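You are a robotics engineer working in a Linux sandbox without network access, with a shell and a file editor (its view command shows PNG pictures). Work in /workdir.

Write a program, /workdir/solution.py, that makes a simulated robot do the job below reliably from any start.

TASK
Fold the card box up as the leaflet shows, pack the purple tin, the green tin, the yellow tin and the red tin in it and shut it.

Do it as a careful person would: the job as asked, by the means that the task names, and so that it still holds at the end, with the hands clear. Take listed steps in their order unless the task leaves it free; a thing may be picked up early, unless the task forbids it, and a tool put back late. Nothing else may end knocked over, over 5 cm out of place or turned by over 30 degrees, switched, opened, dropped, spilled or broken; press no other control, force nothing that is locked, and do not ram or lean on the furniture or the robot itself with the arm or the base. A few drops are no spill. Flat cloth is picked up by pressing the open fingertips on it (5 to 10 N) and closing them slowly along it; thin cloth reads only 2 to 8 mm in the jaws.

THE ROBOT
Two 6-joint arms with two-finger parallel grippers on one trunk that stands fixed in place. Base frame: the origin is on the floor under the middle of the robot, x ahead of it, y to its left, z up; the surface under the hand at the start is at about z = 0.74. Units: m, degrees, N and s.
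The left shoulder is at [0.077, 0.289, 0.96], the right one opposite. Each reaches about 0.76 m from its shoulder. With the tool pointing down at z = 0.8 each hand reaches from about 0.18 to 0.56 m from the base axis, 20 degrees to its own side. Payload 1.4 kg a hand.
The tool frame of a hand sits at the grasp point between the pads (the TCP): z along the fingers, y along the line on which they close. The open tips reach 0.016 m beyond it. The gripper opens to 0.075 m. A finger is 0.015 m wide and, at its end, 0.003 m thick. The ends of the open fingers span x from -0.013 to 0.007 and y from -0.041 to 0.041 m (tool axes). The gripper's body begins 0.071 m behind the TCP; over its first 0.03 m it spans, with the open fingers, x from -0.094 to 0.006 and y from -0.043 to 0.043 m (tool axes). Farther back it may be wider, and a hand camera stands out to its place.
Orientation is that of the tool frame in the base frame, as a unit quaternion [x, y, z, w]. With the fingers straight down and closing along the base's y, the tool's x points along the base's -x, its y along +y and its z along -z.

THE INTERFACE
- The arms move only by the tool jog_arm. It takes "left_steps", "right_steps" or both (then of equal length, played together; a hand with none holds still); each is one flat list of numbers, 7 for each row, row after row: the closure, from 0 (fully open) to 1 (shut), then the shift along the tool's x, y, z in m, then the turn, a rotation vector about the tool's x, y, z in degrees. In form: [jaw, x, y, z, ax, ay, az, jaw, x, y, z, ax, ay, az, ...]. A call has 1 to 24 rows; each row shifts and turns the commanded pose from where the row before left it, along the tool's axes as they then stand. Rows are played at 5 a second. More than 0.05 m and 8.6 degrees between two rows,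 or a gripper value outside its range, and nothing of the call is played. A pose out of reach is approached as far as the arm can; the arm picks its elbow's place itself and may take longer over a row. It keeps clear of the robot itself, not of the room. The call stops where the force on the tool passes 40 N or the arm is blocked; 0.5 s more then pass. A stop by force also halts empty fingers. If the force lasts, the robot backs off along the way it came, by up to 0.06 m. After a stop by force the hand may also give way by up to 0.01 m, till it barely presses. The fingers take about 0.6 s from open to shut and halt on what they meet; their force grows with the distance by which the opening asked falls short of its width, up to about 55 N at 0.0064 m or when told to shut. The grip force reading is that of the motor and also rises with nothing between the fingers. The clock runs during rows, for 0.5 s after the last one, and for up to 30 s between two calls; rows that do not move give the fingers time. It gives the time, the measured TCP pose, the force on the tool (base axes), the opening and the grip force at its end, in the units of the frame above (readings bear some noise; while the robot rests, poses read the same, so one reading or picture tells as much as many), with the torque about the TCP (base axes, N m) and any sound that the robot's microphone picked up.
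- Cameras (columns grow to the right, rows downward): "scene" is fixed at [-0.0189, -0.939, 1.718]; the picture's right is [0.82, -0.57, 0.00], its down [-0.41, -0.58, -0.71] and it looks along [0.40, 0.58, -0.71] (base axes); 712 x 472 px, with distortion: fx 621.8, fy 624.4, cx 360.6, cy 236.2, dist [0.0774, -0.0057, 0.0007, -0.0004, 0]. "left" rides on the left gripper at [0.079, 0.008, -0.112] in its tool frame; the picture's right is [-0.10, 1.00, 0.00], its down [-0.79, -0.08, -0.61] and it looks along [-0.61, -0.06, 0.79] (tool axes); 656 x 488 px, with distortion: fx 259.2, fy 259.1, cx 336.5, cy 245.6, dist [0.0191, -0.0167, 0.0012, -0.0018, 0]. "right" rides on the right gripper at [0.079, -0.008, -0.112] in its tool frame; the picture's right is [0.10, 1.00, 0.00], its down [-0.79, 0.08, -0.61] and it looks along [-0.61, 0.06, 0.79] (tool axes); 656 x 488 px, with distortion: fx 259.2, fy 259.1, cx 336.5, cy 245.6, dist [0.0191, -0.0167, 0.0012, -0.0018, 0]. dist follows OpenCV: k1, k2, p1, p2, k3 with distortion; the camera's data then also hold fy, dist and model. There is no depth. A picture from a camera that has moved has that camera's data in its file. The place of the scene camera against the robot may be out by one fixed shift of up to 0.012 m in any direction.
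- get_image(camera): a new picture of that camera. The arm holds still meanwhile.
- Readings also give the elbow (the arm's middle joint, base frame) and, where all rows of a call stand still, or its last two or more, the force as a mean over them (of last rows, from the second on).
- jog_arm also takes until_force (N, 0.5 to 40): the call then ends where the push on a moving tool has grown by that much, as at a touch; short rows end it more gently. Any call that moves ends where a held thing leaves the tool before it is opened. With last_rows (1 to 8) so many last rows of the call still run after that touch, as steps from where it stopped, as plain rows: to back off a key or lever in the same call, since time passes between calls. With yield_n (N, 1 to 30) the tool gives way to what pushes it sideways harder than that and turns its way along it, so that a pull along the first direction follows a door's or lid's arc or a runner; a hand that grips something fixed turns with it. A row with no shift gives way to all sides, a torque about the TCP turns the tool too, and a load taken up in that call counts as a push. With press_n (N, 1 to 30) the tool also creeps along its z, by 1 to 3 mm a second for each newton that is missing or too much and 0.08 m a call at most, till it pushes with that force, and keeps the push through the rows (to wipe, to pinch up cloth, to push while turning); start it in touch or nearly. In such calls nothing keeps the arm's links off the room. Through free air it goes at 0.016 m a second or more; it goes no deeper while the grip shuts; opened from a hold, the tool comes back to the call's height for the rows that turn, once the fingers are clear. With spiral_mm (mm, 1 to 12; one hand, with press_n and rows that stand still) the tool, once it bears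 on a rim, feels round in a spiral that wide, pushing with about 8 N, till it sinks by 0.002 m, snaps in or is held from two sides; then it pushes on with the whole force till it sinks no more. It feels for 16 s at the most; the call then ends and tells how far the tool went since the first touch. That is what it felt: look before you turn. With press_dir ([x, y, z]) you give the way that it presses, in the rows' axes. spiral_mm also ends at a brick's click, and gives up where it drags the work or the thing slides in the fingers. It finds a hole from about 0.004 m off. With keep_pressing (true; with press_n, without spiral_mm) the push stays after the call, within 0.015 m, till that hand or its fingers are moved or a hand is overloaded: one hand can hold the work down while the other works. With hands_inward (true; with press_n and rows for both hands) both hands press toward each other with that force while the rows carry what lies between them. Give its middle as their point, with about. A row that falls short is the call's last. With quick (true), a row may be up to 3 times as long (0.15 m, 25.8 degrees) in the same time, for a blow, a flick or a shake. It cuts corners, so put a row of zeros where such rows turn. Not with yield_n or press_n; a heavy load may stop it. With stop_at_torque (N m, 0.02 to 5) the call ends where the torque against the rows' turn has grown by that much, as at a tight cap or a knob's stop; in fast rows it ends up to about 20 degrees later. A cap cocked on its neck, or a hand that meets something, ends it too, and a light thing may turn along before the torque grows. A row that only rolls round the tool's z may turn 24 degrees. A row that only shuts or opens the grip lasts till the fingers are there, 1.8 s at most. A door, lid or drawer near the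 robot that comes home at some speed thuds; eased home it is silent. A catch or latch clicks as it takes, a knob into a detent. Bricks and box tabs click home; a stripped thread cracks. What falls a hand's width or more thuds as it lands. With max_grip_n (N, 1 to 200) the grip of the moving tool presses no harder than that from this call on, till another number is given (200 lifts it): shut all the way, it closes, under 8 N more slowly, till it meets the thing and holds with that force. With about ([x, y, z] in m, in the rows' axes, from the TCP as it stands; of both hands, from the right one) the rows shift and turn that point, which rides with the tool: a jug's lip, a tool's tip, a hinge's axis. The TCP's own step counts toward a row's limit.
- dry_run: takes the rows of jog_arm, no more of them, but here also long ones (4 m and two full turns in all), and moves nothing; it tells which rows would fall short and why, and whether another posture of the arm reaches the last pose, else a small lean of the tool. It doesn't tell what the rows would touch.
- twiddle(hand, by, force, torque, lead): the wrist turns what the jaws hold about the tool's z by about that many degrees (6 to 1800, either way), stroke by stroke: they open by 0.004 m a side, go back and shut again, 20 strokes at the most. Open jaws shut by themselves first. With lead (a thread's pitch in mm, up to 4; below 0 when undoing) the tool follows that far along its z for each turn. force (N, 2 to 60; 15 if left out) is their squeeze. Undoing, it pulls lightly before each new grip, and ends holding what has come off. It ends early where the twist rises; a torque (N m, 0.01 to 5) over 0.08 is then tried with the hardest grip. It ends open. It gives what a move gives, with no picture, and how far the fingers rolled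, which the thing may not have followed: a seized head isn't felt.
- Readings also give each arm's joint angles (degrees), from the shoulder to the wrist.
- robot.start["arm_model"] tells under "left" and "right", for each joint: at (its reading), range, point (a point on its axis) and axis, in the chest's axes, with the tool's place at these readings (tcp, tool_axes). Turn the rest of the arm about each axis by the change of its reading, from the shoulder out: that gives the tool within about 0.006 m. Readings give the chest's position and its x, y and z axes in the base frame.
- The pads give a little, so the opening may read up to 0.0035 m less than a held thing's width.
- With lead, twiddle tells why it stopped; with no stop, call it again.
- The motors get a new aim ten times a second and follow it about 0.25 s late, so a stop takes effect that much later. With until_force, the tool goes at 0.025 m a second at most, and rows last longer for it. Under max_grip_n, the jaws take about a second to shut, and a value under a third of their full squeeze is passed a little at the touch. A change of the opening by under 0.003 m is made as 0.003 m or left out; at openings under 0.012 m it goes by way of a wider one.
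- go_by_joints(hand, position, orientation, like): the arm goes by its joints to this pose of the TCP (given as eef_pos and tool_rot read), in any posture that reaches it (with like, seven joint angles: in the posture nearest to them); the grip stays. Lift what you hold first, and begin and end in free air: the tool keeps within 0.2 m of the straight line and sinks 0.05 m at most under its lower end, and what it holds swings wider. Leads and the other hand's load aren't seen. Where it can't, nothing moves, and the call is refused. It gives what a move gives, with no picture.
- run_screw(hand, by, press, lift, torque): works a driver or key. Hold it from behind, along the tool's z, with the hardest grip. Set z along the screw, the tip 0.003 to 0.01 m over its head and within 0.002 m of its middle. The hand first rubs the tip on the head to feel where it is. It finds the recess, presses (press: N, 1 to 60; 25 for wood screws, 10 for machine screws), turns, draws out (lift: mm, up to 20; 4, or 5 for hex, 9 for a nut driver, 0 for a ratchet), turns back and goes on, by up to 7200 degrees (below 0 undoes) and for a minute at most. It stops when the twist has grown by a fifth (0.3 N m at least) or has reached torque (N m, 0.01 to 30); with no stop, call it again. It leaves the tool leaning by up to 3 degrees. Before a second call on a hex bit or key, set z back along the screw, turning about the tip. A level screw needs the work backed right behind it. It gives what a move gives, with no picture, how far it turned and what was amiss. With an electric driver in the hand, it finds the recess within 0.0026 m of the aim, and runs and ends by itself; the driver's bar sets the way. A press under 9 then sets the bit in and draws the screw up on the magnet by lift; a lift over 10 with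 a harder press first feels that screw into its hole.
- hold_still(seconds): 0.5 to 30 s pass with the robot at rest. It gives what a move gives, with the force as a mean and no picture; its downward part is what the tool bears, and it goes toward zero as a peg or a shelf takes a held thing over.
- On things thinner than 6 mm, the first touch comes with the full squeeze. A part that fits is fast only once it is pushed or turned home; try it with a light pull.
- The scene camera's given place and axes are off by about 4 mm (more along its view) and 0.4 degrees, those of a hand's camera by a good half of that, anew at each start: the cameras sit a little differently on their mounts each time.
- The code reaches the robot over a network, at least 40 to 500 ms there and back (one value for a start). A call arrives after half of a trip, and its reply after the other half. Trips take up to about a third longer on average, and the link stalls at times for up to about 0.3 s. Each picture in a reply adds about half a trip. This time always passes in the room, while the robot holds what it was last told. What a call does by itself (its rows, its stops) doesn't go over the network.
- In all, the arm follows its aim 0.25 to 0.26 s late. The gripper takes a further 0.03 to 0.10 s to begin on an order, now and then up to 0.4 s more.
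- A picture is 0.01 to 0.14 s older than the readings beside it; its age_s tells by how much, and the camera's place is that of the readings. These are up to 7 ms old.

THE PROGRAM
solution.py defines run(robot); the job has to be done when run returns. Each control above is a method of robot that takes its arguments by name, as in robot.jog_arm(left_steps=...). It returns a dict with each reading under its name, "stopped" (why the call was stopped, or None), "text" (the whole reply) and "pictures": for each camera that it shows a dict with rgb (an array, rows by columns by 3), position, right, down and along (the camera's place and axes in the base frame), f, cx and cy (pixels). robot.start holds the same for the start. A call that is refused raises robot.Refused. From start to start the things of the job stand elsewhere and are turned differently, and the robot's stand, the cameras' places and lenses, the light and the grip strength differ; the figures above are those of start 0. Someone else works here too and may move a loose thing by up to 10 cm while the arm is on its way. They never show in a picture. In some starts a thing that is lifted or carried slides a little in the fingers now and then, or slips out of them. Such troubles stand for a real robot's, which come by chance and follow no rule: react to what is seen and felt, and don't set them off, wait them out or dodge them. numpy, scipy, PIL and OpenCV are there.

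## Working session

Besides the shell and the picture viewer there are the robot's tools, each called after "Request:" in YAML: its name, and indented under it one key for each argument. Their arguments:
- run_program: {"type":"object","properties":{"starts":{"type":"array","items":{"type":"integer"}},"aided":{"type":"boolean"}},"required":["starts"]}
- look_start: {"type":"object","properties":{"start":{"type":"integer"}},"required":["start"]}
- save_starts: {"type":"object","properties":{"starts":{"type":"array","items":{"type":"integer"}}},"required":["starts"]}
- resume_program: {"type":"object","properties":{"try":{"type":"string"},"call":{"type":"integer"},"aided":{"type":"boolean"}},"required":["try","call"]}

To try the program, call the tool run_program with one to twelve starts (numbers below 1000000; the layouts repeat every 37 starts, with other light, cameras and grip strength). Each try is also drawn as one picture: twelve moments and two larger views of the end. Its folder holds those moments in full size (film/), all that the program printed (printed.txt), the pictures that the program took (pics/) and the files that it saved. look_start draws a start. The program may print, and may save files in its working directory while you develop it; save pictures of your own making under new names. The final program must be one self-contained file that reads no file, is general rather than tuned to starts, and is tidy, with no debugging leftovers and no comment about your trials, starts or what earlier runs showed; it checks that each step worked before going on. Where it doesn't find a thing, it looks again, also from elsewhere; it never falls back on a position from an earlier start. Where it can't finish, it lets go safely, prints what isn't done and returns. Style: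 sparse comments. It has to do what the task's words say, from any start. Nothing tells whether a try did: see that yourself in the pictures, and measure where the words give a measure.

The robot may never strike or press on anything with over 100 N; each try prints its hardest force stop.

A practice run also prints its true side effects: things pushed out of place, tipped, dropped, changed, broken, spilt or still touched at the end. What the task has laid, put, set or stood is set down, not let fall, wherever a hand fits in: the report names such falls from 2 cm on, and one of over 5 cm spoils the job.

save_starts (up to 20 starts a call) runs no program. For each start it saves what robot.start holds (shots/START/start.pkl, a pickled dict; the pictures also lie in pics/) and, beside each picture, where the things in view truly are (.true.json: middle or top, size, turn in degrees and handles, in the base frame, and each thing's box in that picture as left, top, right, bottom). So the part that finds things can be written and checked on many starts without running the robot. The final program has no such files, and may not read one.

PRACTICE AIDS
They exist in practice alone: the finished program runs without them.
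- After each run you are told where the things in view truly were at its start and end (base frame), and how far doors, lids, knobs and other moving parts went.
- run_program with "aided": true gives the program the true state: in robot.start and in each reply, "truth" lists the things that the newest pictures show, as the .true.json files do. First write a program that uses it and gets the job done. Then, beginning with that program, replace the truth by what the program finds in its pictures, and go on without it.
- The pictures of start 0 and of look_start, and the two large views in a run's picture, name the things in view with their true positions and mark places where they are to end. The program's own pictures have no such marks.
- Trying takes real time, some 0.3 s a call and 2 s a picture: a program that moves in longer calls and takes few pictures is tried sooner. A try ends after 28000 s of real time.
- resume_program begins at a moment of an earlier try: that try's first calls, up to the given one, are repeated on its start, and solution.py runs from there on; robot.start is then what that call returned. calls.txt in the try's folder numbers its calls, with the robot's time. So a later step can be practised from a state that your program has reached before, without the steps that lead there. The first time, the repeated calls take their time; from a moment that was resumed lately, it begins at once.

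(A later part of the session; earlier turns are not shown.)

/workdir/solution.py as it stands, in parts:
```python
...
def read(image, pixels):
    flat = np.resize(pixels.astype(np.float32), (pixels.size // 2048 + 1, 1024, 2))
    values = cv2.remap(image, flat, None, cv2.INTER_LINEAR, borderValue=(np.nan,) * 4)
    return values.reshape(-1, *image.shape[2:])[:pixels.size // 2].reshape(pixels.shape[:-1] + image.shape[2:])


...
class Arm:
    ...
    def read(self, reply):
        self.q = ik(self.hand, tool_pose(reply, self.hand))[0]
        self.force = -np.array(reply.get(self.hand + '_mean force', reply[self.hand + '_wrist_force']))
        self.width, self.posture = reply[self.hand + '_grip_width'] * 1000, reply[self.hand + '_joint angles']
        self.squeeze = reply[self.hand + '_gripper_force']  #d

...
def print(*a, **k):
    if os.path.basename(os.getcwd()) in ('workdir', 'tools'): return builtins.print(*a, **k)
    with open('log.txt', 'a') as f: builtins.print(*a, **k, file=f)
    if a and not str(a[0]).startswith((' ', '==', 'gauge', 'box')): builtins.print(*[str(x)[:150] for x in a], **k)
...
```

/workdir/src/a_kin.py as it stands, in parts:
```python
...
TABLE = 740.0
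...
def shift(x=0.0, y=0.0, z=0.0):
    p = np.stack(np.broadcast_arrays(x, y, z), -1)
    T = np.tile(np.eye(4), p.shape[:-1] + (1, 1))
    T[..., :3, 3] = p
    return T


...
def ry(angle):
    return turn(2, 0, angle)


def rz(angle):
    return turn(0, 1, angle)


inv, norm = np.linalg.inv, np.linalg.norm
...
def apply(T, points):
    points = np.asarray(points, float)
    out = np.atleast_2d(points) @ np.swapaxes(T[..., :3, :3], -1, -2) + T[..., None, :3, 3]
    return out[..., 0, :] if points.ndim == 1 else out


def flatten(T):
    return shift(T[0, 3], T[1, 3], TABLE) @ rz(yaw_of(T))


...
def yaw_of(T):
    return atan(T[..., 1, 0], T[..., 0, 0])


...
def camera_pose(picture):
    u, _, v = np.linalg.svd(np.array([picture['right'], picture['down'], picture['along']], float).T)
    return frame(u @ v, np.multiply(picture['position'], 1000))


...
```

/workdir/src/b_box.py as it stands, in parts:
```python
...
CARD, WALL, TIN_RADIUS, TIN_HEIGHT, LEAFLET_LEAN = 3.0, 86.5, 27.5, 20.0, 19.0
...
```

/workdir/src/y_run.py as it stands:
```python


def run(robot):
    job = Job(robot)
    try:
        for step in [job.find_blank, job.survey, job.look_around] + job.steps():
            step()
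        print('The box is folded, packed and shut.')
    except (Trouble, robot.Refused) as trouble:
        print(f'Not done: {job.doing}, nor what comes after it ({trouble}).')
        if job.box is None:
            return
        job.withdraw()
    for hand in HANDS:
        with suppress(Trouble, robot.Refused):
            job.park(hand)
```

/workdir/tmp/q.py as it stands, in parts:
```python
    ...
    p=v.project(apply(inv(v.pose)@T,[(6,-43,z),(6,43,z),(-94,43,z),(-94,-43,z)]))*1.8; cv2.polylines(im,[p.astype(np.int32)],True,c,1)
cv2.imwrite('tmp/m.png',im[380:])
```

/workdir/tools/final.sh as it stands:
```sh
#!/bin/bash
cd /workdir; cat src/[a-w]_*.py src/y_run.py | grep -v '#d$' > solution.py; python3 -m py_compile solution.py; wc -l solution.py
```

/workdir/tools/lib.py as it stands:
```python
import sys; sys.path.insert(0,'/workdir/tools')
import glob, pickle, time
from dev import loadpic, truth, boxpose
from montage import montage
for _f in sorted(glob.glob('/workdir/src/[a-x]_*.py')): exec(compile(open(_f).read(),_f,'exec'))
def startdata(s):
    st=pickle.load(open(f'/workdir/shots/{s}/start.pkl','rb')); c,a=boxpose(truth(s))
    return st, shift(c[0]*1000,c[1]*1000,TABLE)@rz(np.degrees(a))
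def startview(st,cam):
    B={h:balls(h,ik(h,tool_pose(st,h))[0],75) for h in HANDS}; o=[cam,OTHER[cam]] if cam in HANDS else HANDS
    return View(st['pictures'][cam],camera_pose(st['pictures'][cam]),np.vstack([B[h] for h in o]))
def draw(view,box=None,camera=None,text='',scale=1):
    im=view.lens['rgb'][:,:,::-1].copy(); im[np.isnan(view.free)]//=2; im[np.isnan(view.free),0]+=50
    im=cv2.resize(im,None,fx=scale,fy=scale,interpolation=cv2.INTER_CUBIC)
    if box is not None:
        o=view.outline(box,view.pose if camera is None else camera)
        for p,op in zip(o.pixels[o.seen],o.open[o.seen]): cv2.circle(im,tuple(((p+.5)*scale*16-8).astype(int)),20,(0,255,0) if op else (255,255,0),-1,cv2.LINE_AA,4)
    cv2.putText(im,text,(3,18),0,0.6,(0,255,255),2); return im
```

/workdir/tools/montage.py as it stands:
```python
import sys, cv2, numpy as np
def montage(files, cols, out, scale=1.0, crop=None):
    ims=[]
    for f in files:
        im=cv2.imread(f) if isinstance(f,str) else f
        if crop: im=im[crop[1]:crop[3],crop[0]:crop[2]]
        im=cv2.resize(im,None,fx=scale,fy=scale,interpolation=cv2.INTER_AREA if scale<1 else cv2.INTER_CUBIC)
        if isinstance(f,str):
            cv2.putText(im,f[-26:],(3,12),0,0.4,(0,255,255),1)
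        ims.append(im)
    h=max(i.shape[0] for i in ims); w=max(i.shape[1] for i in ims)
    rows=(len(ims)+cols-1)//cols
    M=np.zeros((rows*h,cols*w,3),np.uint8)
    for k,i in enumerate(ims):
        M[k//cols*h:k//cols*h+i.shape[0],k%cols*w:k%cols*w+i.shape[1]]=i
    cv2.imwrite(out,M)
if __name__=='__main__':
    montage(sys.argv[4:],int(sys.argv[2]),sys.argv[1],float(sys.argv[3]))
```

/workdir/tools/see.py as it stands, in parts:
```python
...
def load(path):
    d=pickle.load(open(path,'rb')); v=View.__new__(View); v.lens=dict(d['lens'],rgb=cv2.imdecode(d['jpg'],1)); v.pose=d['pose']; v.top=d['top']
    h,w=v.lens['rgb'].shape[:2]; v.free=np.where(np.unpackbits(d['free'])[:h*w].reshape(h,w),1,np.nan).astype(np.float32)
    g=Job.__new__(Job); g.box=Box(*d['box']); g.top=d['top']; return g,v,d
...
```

```bash
cd /workdir; tools/final.sh; cp solution.py tmp/final_113.py; python3 -m pyflakes solution.py 2>&1 | head; python3 - <<'E'
import ast,re,collections
src=open('/workdir/solution.py').read(); t=ast.parse(src)
names=collections.Counter(re.findall(r'[A-Za-z_]\w*',src))
defs=[n.name for n in ast.walk(t) if isinstance(n,(ast.FunctionDef,ast.ClassDef))]+[x.id for n in t.body if isinstance(n,ast.Assign) for tg in n.targets for x in ast.walk(tg) if isinstance(x,ast.Name)]
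defs+=[a.asname or a.name for n in t.body if isinstance(n,(ast.Import,ast.ImportFrom)) for a in n.names]
print('unused',[d for d in defs if names[d]<2])
for f in ast.walk(t):
    if isinstance(f,ast.FunctionDef):
        st={x.id for x in ast.walk(f) if isinstance(x,ast.Name) and isinstance(x.ctx,ast.Store)}|{a.arg for a in f.args.args}
        ld={x.id for x in ast.walk(f) if isinstance(x,ast.Name) and isinstance(x.ctx,ast.Load)}
        u=st-ld-{'_','self'}
        if u: print(f.name,u)
attrs=collections.defaultdict(set)
for x in ast.walk(t):
    if isinstance(x,ast.Attribute): attrs[x.attr].add(type(x.ctx).__name__)
print('attrs never read',[a for a,v in attrs.items() if v=={'Store'}])
print(max(map(len,src.splitlines())), sum(len(l)>160 for l in src.splitlines()))
E
grep -n "print(\|open(\|truth" solution.py; cat src/a_kin.py src/b_box.py
```

```text
1930 solution.py
python3.13: No module named pyflakes
unused ['flatten', 'run']
latch {'right'}
attrs never read []
158 0
1730:                print(f'{what}: {trouble}')
1922:        print('The box is folded, packed and shut.')
1924:        print(f'Not done: {job.doing}, nor what comes after it ({trouble}).')
"""Folds the card box, packs the four tins and shuts the lid. Lengths are in mm, angles in degrees."""
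import re
from collections import namedtuple
from contextlib import suppress
from functools import cached_property, partial

import cv2
import numpy as np
from scipy.optimize import least_squares
from scipy.sparse.csgraph import dijkstra
from scipy.spatial.distance import cdist
from scipy.spatial.transform import Rotation

HANDS = ('left', 'right')
OTHER = {'left': 'right', 'right': 'left'}
SIDE = {'left': 1, 'right': -1}
TABLE = 740.0


class Trouble(Exception):
    pass


class Unreachable(Trouble):
    pass


# Poses are 4 x 4 matrices; most of these functions also take stacks of them.

def sin(a):
    return np.sin(np.radians(a))


def cos(a):
    return np.cos(np.radians(a))


def atan(y, x):
    return np.degrees(np.arctan2(y, x))


def shift(x=0.0, y=0.0, z=0.0):
    p = np.stack(np.broadcast_arrays(x, y, z), -1)
    T = np.tile(np.eye(4), p.shape[:-1] + (1, 1))
    T[..., :3, 3] = p
    return T


def turn(i, j, angle):
    T = np.tile(np.eye(4), np.shape(angle) + (1, 1))
    T[..., i, i] = T[..., j, j] = cos(angle)
    T[..., j, i], T[..., i, j] = sin(angle), -sin(angle)
    return T


def rx(angle):
    return turn(1, 2, angle)


def ry(angle):
    return turn(2, 0, angle)


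def rz(angle):
    return turn(0, 1, angle)


inv, norm = np.linalg.inv, np.linalg.norm


def frame(R, p):
    T = shift(*p)
    T[:3, :3] = R
    return T


def twist(v):
    return frame(Rotation.from_rotvec(v[3:], degrees=True).as_matrix(), v[:3])


def untwist(T):
    return np.r_[T[:3, 3], Rotation.from_matrix(T[:3, :3]).as_rotvec(degrees=True)]


def apply(T, points):
    points = np.asarray(points, float)
    out = np.atleast_2d(points) @ np.swapaxes(T[..., :3, :3], -1, -2) + T[..., None, :3, 3]
    return out[..., 0, :] if points.ndim == 1 else out


def flatten(T):
    return shift(T[0, 3], T[1, 3], TABLE) @ rz(yaw_of(T))


def grid(*axes):
    """All combinations of the values, one column for each axis."""
    return [a.reshape(-1, 1) for a in np.meshgrid(*axes, indexing='ij')]


def along(T, *vector):
    return (T[..., :3, :3] @ np.stack(np.broadcast_arrays(*vector), -1)[..., None].astype(float))[..., 0]


def placed(R, point):
    """Poses turned as R that have this point of the tool at R's origin."""
    return R @ shift(*np.moveaxis(-np.asarray(point, float), -1, 0))


def yaw_of(T):
    return atan(T[..., 1, 0], T[..., 0, 0])


DOWN = ry(180)


def ori(roll=0, tilt=0, toward=0):
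    """Fingers down, rolled about the vertical, then the tips leaned by tilt toward a heading."""
    return rz(toward) @ ry(-tilt) @ rz(roll - toward) @ DOWN


# The arms. Joint angles are in the right arm's sense for both.

UPPER, FORE, FORE_BEND, WRIST = 264.0, np.hypot(245, 60), atan(60, 245), 74.0
TOOL = ry(90) @ shift(43.9, 0, 166.3)
# A nearly straight elbow would turn small torques into large forces.
LOWEST = np.array([-147, -87, FORE_BEND + 18, -87, -87, -117])
HIGHEST = np.array([147, 117, 174, 87, 87, 117])
STIFFNESS = np.array([5760.0, 6110, 4890, 244, 244, 192])
STICTION = np.array([0.08, 0.2, 0.1, 0.4, 0.42, 0.5])
FLEX = np.array([0.25, 0.38, 0.38, 0.18, 0.18, 0.05])
GAPE = 75.0
TIP = np.array([0, 0, 16.0])


def shoulder(hand):
    return shift(60, 300 * SIDE[hand], 960)


def chain(hand, q):
    """The frame of each joint, and the tool's."""
    q = np.moveaxis(q, -1, 0)
    frames = [shoulder(hand) @ rz(q[0])]
    for link in (shift(20) @ ry(q[1]), shift(z=UPPER) @ ry(q[2]), shift(-60, 0, 245) @ ry(q[3] - 90),
                 shift(WRIST) @ rz(-q[4]), rx(q[5]), TOOL):
        frames.append(frames[-1] @ link)
    return frames


def fk(hand, q):
    return chain(hand, q)[-1]


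def ik(hand, T):
    """Joint angles for a tool pose, and how far the wrist is within full stretch."""
    hub = inv(shoulder(hand)) @ T @ inv(TOOL)
    x, y, z = np.moveaxis(hub[..., :3, 3], -1, 0)
    yaw = atan(y, x)
    M = rz(-yaw) @ hub
    pitch = (atan(-M[..., 2, 0], M[..., 0, 0]) + 90) % 360 - 90
    swing = -np.degrees(np.arcsin(np.clip(M[..., 1, 0], -1, 1)))
    M = rz(swing) @ ry(-pitch) @ M
    r, z = np.hypot(x, y) - 20 - WRIST * cos(pitch), z + WRIST * sin(pitch)
    bend = np.degrees(np.arccos(np.clip((r * r + z * z - UPPER ** 2 - FORE ** 2) / (2 * UPPER * FORE), -1, 1)))
    lift, elbow = atan(r, z) - atan(FORE * sin(bend), UPPER + FORE * cos(bend)), bend + FORE_BEND
    q = np.stack([yaw, lift, elbow, pitch + 90 - lift - elbow, swing, atan(M[..., 2, 1], M[..., 1, 1])], -1)
    return q, UPPER + FORE - np.hypot(r, z)


def compliance(hand, q, point):
    """How far each joint yields for each newton along x, y and z at a point of the tool."""
    frames = chain(hand, q)
    place = (frames[-1] @ shift(*np.moveaxis(point, -1, 0)))[..., :3, 3]
    levers = [sign * np.cross(F[..., :3, axis], place - F[..., :3, 3])
              for F, axis, sign in zip(frames, (2, 1, 1, 1, 2, 0), (1, 1, 1, 1, -1, 1))]
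    return np.stack(levers, -2) / STIFFNESS[:, None]


def tool_pose(reply, hand):
    return frame(Rotation.from_quat(reply[hand + '_tool_rot']).as_matrix(), np.multiply(reply[hand + '_eef_pos'], 1000))


def camera_pose(picture):
    u, _, v = np.linalg.svd(np.array([picture['right'], picture['down'], picture['along']], float).T)
    return frame(u @ v, np.multiply(picture['position'], 1000))


# A hand as balls: x, y, z, radius, and with which finger (-1, 0, 1) the ball moves.
FINGER = [(14, 1.8, (5, -1, -6)), (8, 2.5, (4.5, -4, -12)), (0, 3.2, (4, -7, -18)), (-9, 4.5, (2.5, -12, -26)),
          (-20, 6, (1, -12, -24, -36)), (-33, 8.5, (-1.5, -18, -34, -50)), (-52, 12, (-5, -28, -51, -74))]
BALLS = np.array([(x, s * r, z, r, s) for z, r, xs in FINGER for x in xs for s in (-1, 1)]
                 + [(x, y, -72 if y else -85, 14, 0) for x in (-7, -44, -81) for y in (-30, 0, 30)]
                 + [(-44, 0, z, 31, 0) for z in (-105, -135, -166)] + [(79, 0, -125, 22, 0), (35, 0, -115, 18, 0)])
# The robot's own check for collisions takes the gripper, the wrist and the elbow to be larger than they are: link, x, y, z, radius.
PADDING = [(6, x, y, -67, 10) for x in (-5, -85) for y in (-52, 52)] + [(3, 80, 0, 72, 33), (3, 0, 0, 0, 53), (2, -50, 0, 15, 70)]
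RADII = np.r_[BALLS[:, 3], [42] * 3, [40] * 7, [ball[4] for ball in PADDING]]
REAL = np.arange(len(RADII)) < len(RADII) - len(PADDING)
FROM_TIP = np.r_[norm(BALLS[:, [0, 2]] - TIP[[0, 2]], axis=1), [200] * 10, [90] * 4, [200] * 3]
BULKY = (RADII > 8) | np.r_[np.isin(BALLS[:, 0], (-4, -24)), [False] * 17]
ON_FINGER = np.r_[BALLS[:, 4] != 0, [False] * 17]


def balls(hand, q, width):
    frames = chain(hand, q)
    tool = frames[-1]
    spread = (np.asarray(width)[..., None] / 2 * BALLS[:, 4])[..., None] * tool[..., None, :3, 1]
    wrist = apply(frames[3], [(WRIST, 0, 50), (35, 0, 50), (0, 0, 0)])
    fore = apply(frames[2], [(-60, 0, z) for z in (200, 150, 100, 50)] + [(0, 0, 0)])
    upper = apply(frames[1], [(0, 0, 200), (0, 0, 130)])
    padding = [apply(frames[link], [centre]) for link, *centre, _ in PADDING]
    return np.concatenate([apply(tool, BALLS[:, :3]) + spread, wrist, fore, upper, *padding], -2)


# The blank lying flat: origin under the middle of the base, y toward the front wall, card from z = 0 to 3.

Panel = namedtuple('Panel', 'parent hinge heading outline')
CARD, WALL, TIN_RADIUS, TIN_HEIGHT, LEAFLET_LEAN = 3.0, 86.5, 27.5, 20.0, 19.0


def mirrored(half):
    return half + [(-x, y) for x, y in reversed(half)]


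def blank():
    panels = {
        'base': Panel(None, (0, 0), 0, mirrored([(86.5, -86.5), (86.5, 86.5)])),
        'front': Panel('base', (0, 86.5), 90, mirrored([(88, 86.5), (88, 137.5)])),
        'top': Panel('front', (0, 137.5), 90, mirrored([(83, 137.5), (83, 144.4)])),
        'inner': Panel('top', (0, 144.4), 90, mirrored([(82, 144.4), (80.5, 194.5)])),
        'back': Panel('base', (0, -86.5), -90, mirrored([(88, -137.7), (88, -86.5)])),
        'lid': Panel('back', (0, -137.7), -90, mirrored([(81.7, -301), (81.7, -137.7)])),
        'tuck': Panel('lid', (0, -301), -90, mirrored([(65, -344.5), (76, -301)]))}
    ear = [(89.5, 83.2), (135.7, 83.2), (135.7, 124), (125.5, 143.4), (89.5, 143.4)]
    wing = [(81.7, -294.5), (124.3, -279.5), (124.3, -191), (120, -183), (113, -170), (104, -159), (93, -149), (81.7, -144)]
    for s, end in ((-1, 'near '), (1, 'far ')):
        heading = 90 - 90 * s
        for name, parent, hinge, out, outline in (
                ('side', 'base', (86.5, 0), heading, [(86.5, -83.5), (137.7, -83.5), (137.7, 83.5), (86.5, 83.5)]),
                ('front ear', end + 'side', (112.6, 83.2), 90, ear),
                ('back ear', end + 'side', (112.6, -83.2), -90, [(x, -y) for x, y in reversed(ear)]),
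                ('wing', 'lid', (81.7, -235), heading, wing)):
            panels[end + name] = Panel(parent, (s * hinge[0], hinge[1]), out, [(s * x, y) for x, y in outline[::s]])
    return panels


PANELS = blank()
CREASES = {name: shift(*p.hinge, CARD / 2) @ rz(p.heading) for name, p in PANELS.items()}
LENGTHS = {name: apply(inv(CREASES[name]), np.c_[p.outline, np.zeros(len(p.outline))])[:, 0].max() for name, p in PANELS.items()}
Solid = namedtuple('Solid', 'pose half rounding')


def family(*names):
    """These panels and all that hang on them."""
    children = [name for name, panel in PANELS.items() if panel.parent in names]
    return names + (family(*children) if children else ())


class Box:
    def __init__(self, pose, angles=None):
        self.pose = pose
        self.angles = {name: 0.0 for name in PANELS} | (angles or {})

    def but(self, angles):
        return Box(self.pose, self.angles | angles)

    def pick(self, index):
        """Of angles that differ between ways and along them, the indexed part."""
        return Box(self.pose, {name: np.atleast_2d(a)[index if len(np.atleast_2d(a)) > 1 else (slice(None),) + index[1:]] if np.ndim(a) else a
                               for name, a in self.angles.items()})

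    def panel(self, name):
        """Takes a panel's points from the flat blank to where they are now."""
        if name is None:
            return self.pose
        return self.crease(name) @ ry(-np.asarray(self.angles[name])) @ inv(CREASES[name])

    def crease(self, name):
        """On the crease: x outward in the plane of the panel it hangs on, z to the side that it folds to."""
        return self.panel(PANELS[name].parent) @ CREASES[name]

    def solids(self):
        out = {}
        for name, panel in PANELS.items():
            low, high = np.min(panel.outline, 0), np.max(panel.outline, 0)
            out[name] = Solid(self.panel(name) @ shift(*(low + high) / 2, CARD / 2), np.r_[high - low, CARD] / 2, 0)
        return out


def distance(solid, points):
    d = np.abs(apply(inv(solid.pose), points)) - solid.half
    across = np.hypot(np.maximum(d[..., 0], 0), np.maximum(d[..., 1], 0)) - solid.rounding
    return np.hypot(np.maximum(across, 0), np.maximum(d[..., 2], 0)) + np.minimum(np.maximum(across, d[..., 2]), 0)


def tin_solid(place):
    return Solid(shift(*place[:2], place[2] + TIN_HEIGHT / 2), np.array([0, 0, TIN_HEIGHT / 2]), TIN_RADIUS)


def leaflet_solid(foot):
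    return Solid(foot @ ry(LEAFLET_LEAN) @ shift(40, 0, 140), np.array([40, 230, 141]), 0)


def wall_solid(y):
    """Keeps the arm from what stands beyond the table's right end."""
    return Solid(shift(370, y - 200, 1000), np.array([600, 200, 500]), 0)


BOARD, BOARD_EDGE = Solid(shift(0, 0, 858), np.array([165, 480, 40]), 0), (156, 860)
FIXTURES = {'table': Solid(shift(400, 0, TABLE - 100), np.array([2000, 2000, 100]), 0), 'board': BOARD._replace(half=BOARD.half - [20, 0, 0])}
```

```bash
cd /workdir; cat src/c_see.py
```

```text
def within(outline, points):
    corners = np.array(outline, float)
    out = (np.roll(corners, -1, 0) - corners)[:, ::-1] * [1, -1]
    return (points[..., :2] @ out.T < (corners * out).sum(1)).all(-1)


def rims():
    """Points along each panel's outline, the way out of the panel at them, and whether the card is cut there or creased."""
    rows = []
    for index, (name, panel) in enumerate(PANELS.items()):
        corners = np.array(panel.outline, float)
        joined = [other.outline for key, other in PANELS.items() if other.parent == name or key == panel.parent]
        for a, b in zip(corners, np.roll(corners, -1, 0)):
            count, out = int(norm(b - a) / 8), (b - a)[::-1] * [1, -1] / norm(b - a)
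            for point in a + np.outer(np.arange(count) + 0.5, b - a) / max(count, 1):
                tab = name == 'inner' and out[1] > 0.9 and 31 < abs(point[0]) < 64
                rows.append((index, *point + [0, 2.8 * tab], CARD / 2, *out, 0, not any(within(other, point + 2 * out) for other in joined)))
    rows = np.array(rows)
    return rows[:, 0].astype(int), rows[:, 1:4], rows[:, 4:7], rows[:, 7] > 0


OWNER, RIM, OUTWARD, CUT = rims()
# Of each rim point, in the picture: the edge of the broad face, the way out, the cut's width, what lies behind it, how squarely it is seen.
Outline = namedtuple('Outline', 'pixels normals cut seen on_table slant')
Fit = namedtuple('Fit', 'box camera covariance seen matched')


def moved_by(names):
    return np.isin(list(PANELS), family(*names))[OWNER]


def unit(v):
    return v / (norm(v, axis=-1, keepdims=True) + 1e-9)


def panel_poses(box, camera):
    return inv(camera)[..., None, :, :] @ np.stack(np.broadcast_arrays(*map(box.panel, PANELS)), -3)


def rim_points(panels):
    """In the camera's frame: the rim points, the way out, and the normal of the inner face."""
    x, y, z, origin = np.moveaxis(panels[..., OWNER, :3, :], -1, 0)
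    return origin + x * RIM[:, :1] + y * RIM[:, 1:2] + z * RIM[:, 2:], x * OUTWARD[:, :1] + y * OUTWARD[:, 1:2], z


def first_hit(panels, ends):
    """How far along the ray to each rim point another panel comes, and which."""
    shares = []
    for index, (T, panel) in enumerate(zip(np.moveaxis(inv(panels), -3, 0), PANELS.values())):
        eye, rays = T[..., None, :3, 3], ends @ np.swapaxes(T[..., :3, :3], -1, -2)
        share = (CARD / 2 - eye[..., 2]) / (rays[..., 2] + 1e-9)
        inside = within(panel.outline, eye + share[..., None] * rays)
        shares.append(np.where(inside & (share > 0) & (OWNER != index), share, np.inf))
    return np.min(shares, 0), np.argmin(shares, 0)


class View:
    """What a camera sees from a pose, past the balls that stand for the arms."""

    def __init__(self, lens, pose, centres, top=None):
        self.lens, self.pose, self.top = lens, pose, top
        rows, columns = lens['rgb'].shape[:2]
        u, v = np.meshgrid((np.arange(2, columns, 4) - lens['cx']) / lens['f'], (np.arange(2, rows, 4) - lens['cy']) / lens['f'])
        centres = apply(inv(pose), centres)
        ratio = np.resize(REAL * (RADII + np.where(abs(RADII - 13) < 2, 10, 3.5)), len(centres)) / norm(centres, axis=1)
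        hidden = unit(np.dstack([u, v, np.ones_like(u)])) @ unit(centres[ratio < 0.9]).T > np.sqrt(1 - ratio[ratio < 0.9] ** 2)
        self.free = np.where(cv2.resize(hidden.any(-1).astype(np.uint8), (columns, rows)), np.nan, 1).astype(np.float32)

    @cached_property
    def logs(self):
        return np.log(cv2.GaussianBlur(self.lens['rgb'].astype(np.float32), (0, 0), 0.7) + 8) * self.free[..., None]

    @cached_property
    def warmth(self):
        """Tells card from table in any light."""
        return self.logs[..., 0] - self.logs[..., 2]

    @cached_property
    def light(self):
        return self.logs.mean(-1)

    def project(self, points):
        x, y = np.moveaxis(points[..., :2] / np.maximum(points[..., 2:], 1), -1, 0)
        k1, k2, p1, p2, k3 = self.lens['dist']
        r2 = np.minimum(x * x + y * y, 3.0)
        gain = 1 + r2 * (k1 + r2 * (k2 + r2 * k3))
        u, v = x * gain + 2 * p1 * x * y + p2 * (r2 + 2 * x * x), y * gain + p1 * (r2 + 2 * y * y) + 2 * p2 * x * y
        return np.stack([self.lens['f'] * u + self.lens['cx'], self.lens['fy'] * v + self.lens['cy']], -1)

    def outline(self, box, camera):
        panels = panel_poses(box, camera)
        points, out, up = rim_points(panels)
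        inner = (points * up).sum(-1) < 0
        near = np.where(inner[..., None], up, -up) * CARD / 2
        pixels = self.project(points + near)
        normals = unit(self.project(points + near + np.cross(up, out)) - pixels)[..., ::-1] * [1, -1]
        normals *= np.sign(((self.project(points + near + out) - pixels) * normals).sum(-1, keepdims=True))
        cut = np.maximum(((self.project(points - near) - pixels) * normals).sum(-1), 0)
        depth = norm(points, axis=-1)
        covered = first_hit(panels, points + near - out)[0] < 1
        share, behind = first_hit(panels, points + 3 * out)
        alike = abs((np.take_along_axis(panels[..., :3, 2], behind[..., None], -2) * up).sum(-1)) > 0.9
        merged = ((share - 1) * depth < 6) & (alike | inner | ((share - 1) * depth < -6))
        seen = ~covered & ~merged & (points[..., 2] > 40) & np.isfinite(read(self.free, pixels))
        on_table, rays = np.isinf(share), (points + 5 * out) @ camera[:3, :3].T
        # The robot's chest board hides what lies behind its upper edge.
        drop = (BOARD_EDGE[1] - camera[2, 3]) / np.minimum(rays[..., 2], -1e-3)
        seen &= (drop < 0) | (camera[0, 3] + drop * rays[..., 0] > BOARD_EDGE[0])
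        if self.top is not None:
            spots = camera[:2, 3] + rays[..., :2] * (TABLE - camera[2, 3]) / np.minimum(rays[..., 2:], -1e-3)
            on_table &= ((spots > self.top[0]) & (spots < self.top[1])).all(-1)
        return Outline(pixels, normals, cut, seen, on_table, abs((points * up).sum(-1)) / depth)

    def strength(self, outline, offsets):
        """How much the picture looks like the card's edge, at these offsets across the outline. Not a number where hidden."""
        pixels, normals, cut, _, on_table, slant = (part[outline.seen] for part in outline)
        along_edge = normals[:, None, None, ::-1] * [1, -1] * np.array([-4.5, -1.5, 1.5, 4.5])[:, None]

        def band(image, *distances, gather=np.mean):
            spots = [pixels[:, None] + normals[:, None] * (offsets + np.reshape(d, (-1, 1)))[..., None] for d in distances]
            return np.mean([gather(read(image, spot[:, :, None] + along_edge), -1) for spot in spots], 0)

        def step(at):
            change = abs(band(self.light, at - 1.5, at - 0.5) - band(self.light, at + 0.5, at + 1.5))
            return change ** 2 / (change ** 2 + 0.12 ** 2) * 0.8 + 0.2 * np.tanh(2 * change)

        inside, outside = band(self.warmth, -3, -1), band(self.warmth, cut + 1, cut + 3)
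        beside = np.minimum(band(self.light, -2), band(self.light, cut + 2) + 0.3 * on_table[:, None])
        dark = np.clip((beside - band(self.light, 0.35 * cut, 0.65 * cut, gather=np.min) - 0.04) / 0.35, -0.3, 1.2)
        share = np.clip(cut * np.broadcast_to(CUT, outline.seen.shape)[outline.seen] / 2 - 0.4, 0, 0.75)[:, None]
        shade = (1 - share) * (step(0) + step(cut)) / 2 + share * dark
        pale = np.nan_to_num(np.ma.median(np.ma.masked_invalid(inside[:, inside.shape[1] // 2])) - inside) * (slant > 0.2)[:, None]
        edge = np.where(on_table[:, None], 0.4 * shade + 0.6 * np.clip((inside - outside) / 0.55, -0.5, 1), 0.8 * shade)
        return edge * np.clip((0.4 - pale) / 0.15, 0, 1)


def read(image, pixels):
    flat = np.resize(pixels.astype(np.float32), (pixels.size // 2048 + 1, 1024, 2))
    values = cv2.remap(image, flat, None, cv2.INTER_LINEAR, borderValue=(np.nan,) * 4)
    return values.reshape(-1, *image.shape[2:])[:pixels.size // 2].reshape(pixels.shape[:-1] + image.shape[2:])


def varied(box, camera, names, z):
    """The box and the camera with changes: of the camera's pose, of the box's place, of the named angles."""
    turned = Rotation.from_rotvec(z[..., 3:6], degrees=True).as_matrix()
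    error = shift(*z.T[:3])
    error[..., :3, :3] = turned
    pose = box.pose @ shift(z[..., 6], z[..., 7]) @ rz(z[..., 8])
    return Box(pose, box.angles | {name: box.angles[name] + z[..., 9 + i] for i, name in enumerate(names)}), camera @ error


def slopes(view, box, camera, names, z, outline):
    """How far each point of the outline moves across it with each change."""
    points = rim_points(panel_poses(*varied(box, camera, names, z + 0.01 * np.eye(len(z) + 1, len(z)))))[0]
    pixels = view.project(points[:, outline.seen])
    return ((pixels[:-1] - pixels[-1]) * outline.normals[outline.seen]).sum(-1).T / 0.01


def sound(fit, least, points=slice(None), share=0.5):
    return fit is not None and fit.matched[points].sum() >= max(least, share * fit.seen[points].sum())


def fit_box(view, box, spreads, doubts, without=()):
    """Draws the model's outline to the edges in the picture. Spreads are those of the camera's pose and the box's place."""
    names = list(doubts)
    spread = np.r_[spreads, list(doubts.values())] + 1e-3
    z, used = np.zeros(len(spread)), ~moved_by(without)
    for scale in (1, 0.6, 0.35, 0.2, 0.1, 0.04, 0, 0):
        outline = view.outline(*varied(box, view.pose, names, z))
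        outline = outline._replace(seen=outline.seen & used)
        if outline.seen.sum() < 12:
            return None
        J = slopes(view, box, view.pose, names, z, outline)
        doubt = np.minimum(np.hypot(scale * norm(J * spread, axis=1), 1.2), 20)
        offsets = np.linspace(-2, 2, 33) * doubt[:, None]
        strength = view.strength(outline, offsets)
        hidden = np.isnan(strength[:, 16])
        best = np.argmax(np.nan_to_num(strength) * np.exp(-(offsets / doubt[:, None]) ** 2 / 8), 1)[:, None]
        found, strength = (np.take_along_axis(a, best, 1)[:, 0] for a in (offsets, np.nan_to_num(strength)))
        change = np.zeros(len(z))
        for _ in range(4):
            miss = (found - J @ change) / doubt
            weight = np.clip(strength - 0.15, 0, 1) / (1 + miss ** 2) ** 2 / doubt ** 2 * ~hidden
            H = J.T @ (J * weight[:, None]) + np.diag(spread ** -2)
            change = np.linalg.solve(H, J.T @ (weight * found) - z / spread ** 2)
        z += change
    covariance = inv(H)
    seen, matched = np.zeros((2, len(RIM)), bool)
    seen[outline.seen], matched[outline.seen] = ~hidden, (strength > 0.3) & (abs(miss) < 1.2)
    return Fit(*varied(box, view.pose, names, z), covariance, seen, matched)


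def scan(view, box, camera, angles, without):
    """Of rows of angles for some creases, those that the picture bears out best."""
    outline = view.outline(box.but(angles), camera)
    outline = outline._replace(seen=outline.seen & ~moved_by(without))
    strength = view.strength(outline, np.array([[-1.2, 0, 1.2]])).max(1)
    evidence = np.zeros(outline.seen.shape)
    evidence[outline.seen] = np.nan_to_num(strength - np.where(outline.on_table[outline.seen], 0.35, 0.22))
    # All edges of a panel that is seen edge on fall on one line.
    best = np.argmax(np.where(evidence > 0, np.clip(outline.slant / 0.12, 0.35, 1), 1) * evidence @ np.where(CUT, 1, 0.3))
    return {name: row[best] for name, row in angles.items()}


# A shape to look for: points on its outline, the way out at them, and a tone that is higher inside than outside.
Shape = namedtuple('Shape', 'points outward tone')
# Each tin's hue, how far it may be off, and the least saturation.
HUES = {'purple': (46, 38, 0.12), 'green': (237, 32, 0.12), 'yellow': (283, 19, 0.35), 'red': (351, 24, 0.25)}


def straight(a, b, outward, count):
    return np.linspace(a, b, count), np.tile(outward, (count, 1))


def box_shape(box, view):
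    points, outward, _ = rim_points(panel_poses(box, box.pose))
    panels, V = panel_poses(box, view.pose), inv(view.pose) @ box.pose
    on_rim = np.isinf(first_hit(panels, apply(V, points + 4 * outward))[0]) & (first_hit(panels, apply(V, points - outward))[0] > 1)
    return Shape(points[on_rim][::2], outward[on_rim][::2], lambda logs: (logs[..., 0] - logs[..., 2]) / 0.45)


def leaflet_shape():
    edges = [straight([0, -205, 0], [0, 205, 0], [0, 0, -1], 40)] + [straight([0, 210 * s, 10], [0, 210 * s, 120], [0, s, 0], 12) for s in (-1, 1)]
    return Shape(*(apply(ry(LEAFLET_LEAN), np.vstack(part)) for part in zip(*edges)), lambda logs: logs.mean(-1) / 0.5)


def edge_shape(half):
    return Shape(*straight([0, -half, 0], [0, half, 0], [1, 0, 0], 40), lambda logs: (logs[..., 2] - logs[..., 0]) / 0.6)


def tin_shape(colour):
    def tone(logs):
        hue, leeway, least = HUES[colour]
        logs = cv2.GaussianBlur(logs, (0, 0), 1)
        red, blue = logs[..., 0] - logs[..., 1] - 0.04, logs[..., 2] - logs[..., 1] + 0.07
        off = abs((atan(blue, red) - hue + 180) % 360 - 180)
        likeness = np.clip(np.minimum((leeway - off) / 7, (np.hypot(red, blue) - least) / 0.15), 0, 1)
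        return cv2.morphologyEx(np.nan_to_num(likeness), cv2.MORPH_CLOSE, np.ones((5, 5), np.uint8)) + 0 * likeness

    around = np.arange(0, 360, 15)
    outward = np.c_[cos(around), sin(around), 0 * around]
    return Shape(TIN_RADIUS * outward + [0, 0, TIN_HEIGHT - 3], outward, tone)


def locate(views, shape, guess, spans, steps=(10, 3)):
    """Searches so far along x and y and in turn from a guess, in ever finer steps. Gives the best pose and its score."""
    tones = [shape.tone(view.logs) for view in views]
    for step in steps:
        sizes = np.array([step, step, step / 3])
        x, y, turned = (a[:, 0] for a in grid(*(np.arange(-n, n + 1) * size for n, size in zip(np.ceil(spans / sizes), sizes))))
        poses, scores = shift(x, y) @ guess @ rz(turned), []
        for view, tone in zip(views, tones):
            parts = np.array_split(inv(view.pose) @ poses, 1 + len(poses) * len(shape.points) // 100000)
            pairs = ([read(tone, view.project(apply(part, shape.points + s * max(step, 3.5) * shape.outward))) for s in (-1, 1)] for part in parts)
            scores.append(np.concatenate([np.nansum(np.clip(a - b, -0.3, 1) - 0.3, 1) for a, b in pairs]))
        scores = norm(np.maximum(scores, 0), axis=0) + 0.01 * np.sum(scores, 0)
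        guess, spans = poses[np.argmax(scores)], np.minimum(spans, 1.5 * sizes)
    return guess, scores.max() / len(shape.points)
```

```bash
cd /workdir; grep -ln "flatten" tools/*.py src/*.py; ls tmp/*leaf* pics 2>/dev/null | head
```

```text
src/a_kin.py
tmp/leaflets.pkl

pics:
```

```bash
cd /workdir; ls runs/112_start126/pics | head -30 | tr '\n' ' '; python3 - <<'E'
import cv2
im=cv2.imread('/workdir/start0/pics/000_scene.png'); print(im.shape)
E
```

```text
000_left.json 000_left.png 000_right.json 000_right.png 000_scene.json 000_scene.png 001_left.json 001_left.png 002_right.json 002_right.png 005_right.json 005_right.png 008_right.json 008_right.png 011_right.json 011_right.png 015_right.json 015_right.png 019_right.json 019_right.png 024_right.json 024_right.png 027_right.json 027_right.png 031_left.json 031_left.png 034_left.json 034_left.png 040_left.json 040_left.png (472, 712, 3)
```

```bash
cd /workdir; python3 - <<'E'
import glob,json,cv2,numpy as np,pickle
exec(open('tools/lib.py').read())
ROOM=pickle.load(open('tmp/leaflets.pkl','rb')); L=ROOM[15][0]
W,H=420,290; s=3
u,v=np.meshgrid(np.arange(W*s)/s,np.arange(H*s)/s)
P=apply(L@ry(LEAFLET_LEAN),np.c_[0*u.ravel(),210-u.ravel(),285-v.ravel()])
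best=[]
for f in glob.glob('runs/112_start126/pics/*.json'):
    if 'true' in f or 'scene' in f: continue
    j=json.load(open(f)); T=camera_pose(j); c=apply(inv(T),P[::997]); px=c[:,:2]/np.maximum(c[:,2:],1)*j['f']+[j['cx'],j['cy']]
    ok=(c[:,2]>50)&(px>0).all(1)&(px[:,0]<656)&(px[:,1]<330); best.append((ok.mean()*1000/np.sqrt(norm(c,axis=1).mean()),f))
best.sort(reverse=True); print(best[:4])
ims=[cv2.imread(f.replace('.json','.png')) for _,f in best[:2]]
cv2.imwrite('tmp/m.png',np.hstack(ims))
E
```

```text
[(np.float64(44.748509458108366), 'runs/112_start126/pics/051_left.json'), (np.float64(43.105346373046494), 'runs/112_start126/pics/417_left.json'), (np.float64(41.76110035451182), 'runs/112_start126/pics/690_right.json'), (np.float64(40.491993357669294), 'runs/112_start126/pics/043_left.json')]
```

View /workdir/tmp/m.png

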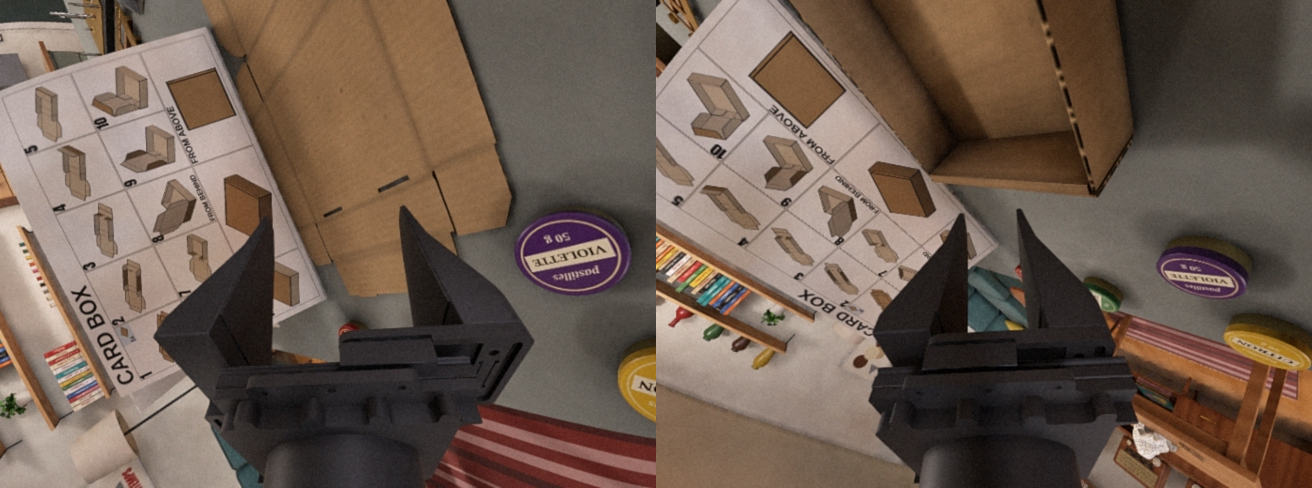

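```bash
cd /workdir; tools/e <<'E'
sub('a','''def flatten(T):
    return shift(T[0, 3], T[1, 3], TABLE) @ rz(yaw_of(T))


''','')
sub('f',"        left, right = self.arms['left'], self.arms['right']\n","        left = self.arms['left']\n        right = self.arms['right']  #d\n")
E
grep -c "has been moved\|does not look" runs/1[01]*/log.txt | grep -v ":0"; for d in runs/1{09,10,11,12}_*; do echo -n "$(basename $d | cut -c10-):"; grep -h "^gauge" $d/log.txt | cut -c1-40 | sed 's/  */ /g; s/gauge//' | cut -c1-14 | tr '\n' ' '; done; echo; cat runs/1{09,10,11,12}_*/log.txt | grep -v "^ \|^==\|^gauge\|^box\|^STOP" | sed 's/the [a-z]* tin/the X tin/g' | sort | uniq -c | sort -rn; cat runs/1{09,10,11,12}_*/log.txt | grep "^==" | sort | uniq -c
```

```text
runs/100_start3/log.txt:1
runs/105_start118/log.txt:2
runs/105_start123/log.txt:3
113: [12.3 -2.5 0. 114: [-12.1 -0.2 0 115: [-8.6 -8.7 0. 116: [ 5.8 -0.6 0. 124: [-14.9 -3.3 0 122: [-8. -5. 0. 0 125: [-8.2 -7.2 0. 127: [-3. 3.2 0. 0 128: [ 0.4 -0.3 0. 129: [-13.2 -14.5  130: [-1.1 -3.8 0. 131: [-7.1 -7.8 0. 132: [2.6 8.5 0. 0 133: [-12.5 -7.8 0 136: [ 2.7 -5.2 0. 138: [-7.5 -4.1 0. 139: [-1.4 -4.6 0. 197: [-10.5 -9.2 0 126: [-3.8 6.9 0.  140: [-5.2 2.1 0.  141: [ 6.9 -4.2 0. 143: [-6.3 -1.8 0. 144: [-6.6 -2.9 0. 146: [-13.8 -3.1 0 147: [2.6 8.1 0. 0 
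      7 pack the X tin: the X tin is not where it should be
      4 pack the X tin: the tin is not in the fingers
      4 fold the near side: the right arm was stopped
      3 fold the near front ear: the left hand is held up
      2 fold the front wall: the left hand is held up
      2 fold the front wall: the left arm was stopped
      2 fold the far side: the right arm was stopped
      1 pack the X tin: the right arm was stopped
      1 fold the near wing: the right arm was stopped
      1 fold the inner: the left hand is held up
      1 fold the inner: the left arm was stopped
     50 == fold the back wall
     25 == fold the far back ear
     25 == fold the far front ear
     64 == fold the far side
     51 == fold the far wing
     27 == fold the front wall
     54 == fold the inner
     25 == fold the near back ear
     28 == fold the near front ear
     56 == fold the near side
     62 == fold the near wing
     50 == fold the tuck
     25 == lay the lid flat
     30 == pack the green tin
     29 == pack the purple tin
     25 == pack the red tin
     26 == pack the yellow tin
     25 == shut the lid
```

```bash
cd /workdir; tools/final.sh; cp solution.py tmp/final_113.py; python3 -c "
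import numpy as np
s=np.random.default_rng(7).choice(np.arange(1000,100000),12,replace=False); print(s.tolist(), (s%37).tolist())"
```

```text
1926 solution.py
[6497, 30715, 83527, 89816, 68727, 87481, 77788, 62878, 23294, 58246, 94535, 29221] [22, 5, 18, 17, 18, 13, 14, 15, 21, 8, 0, 28]
```

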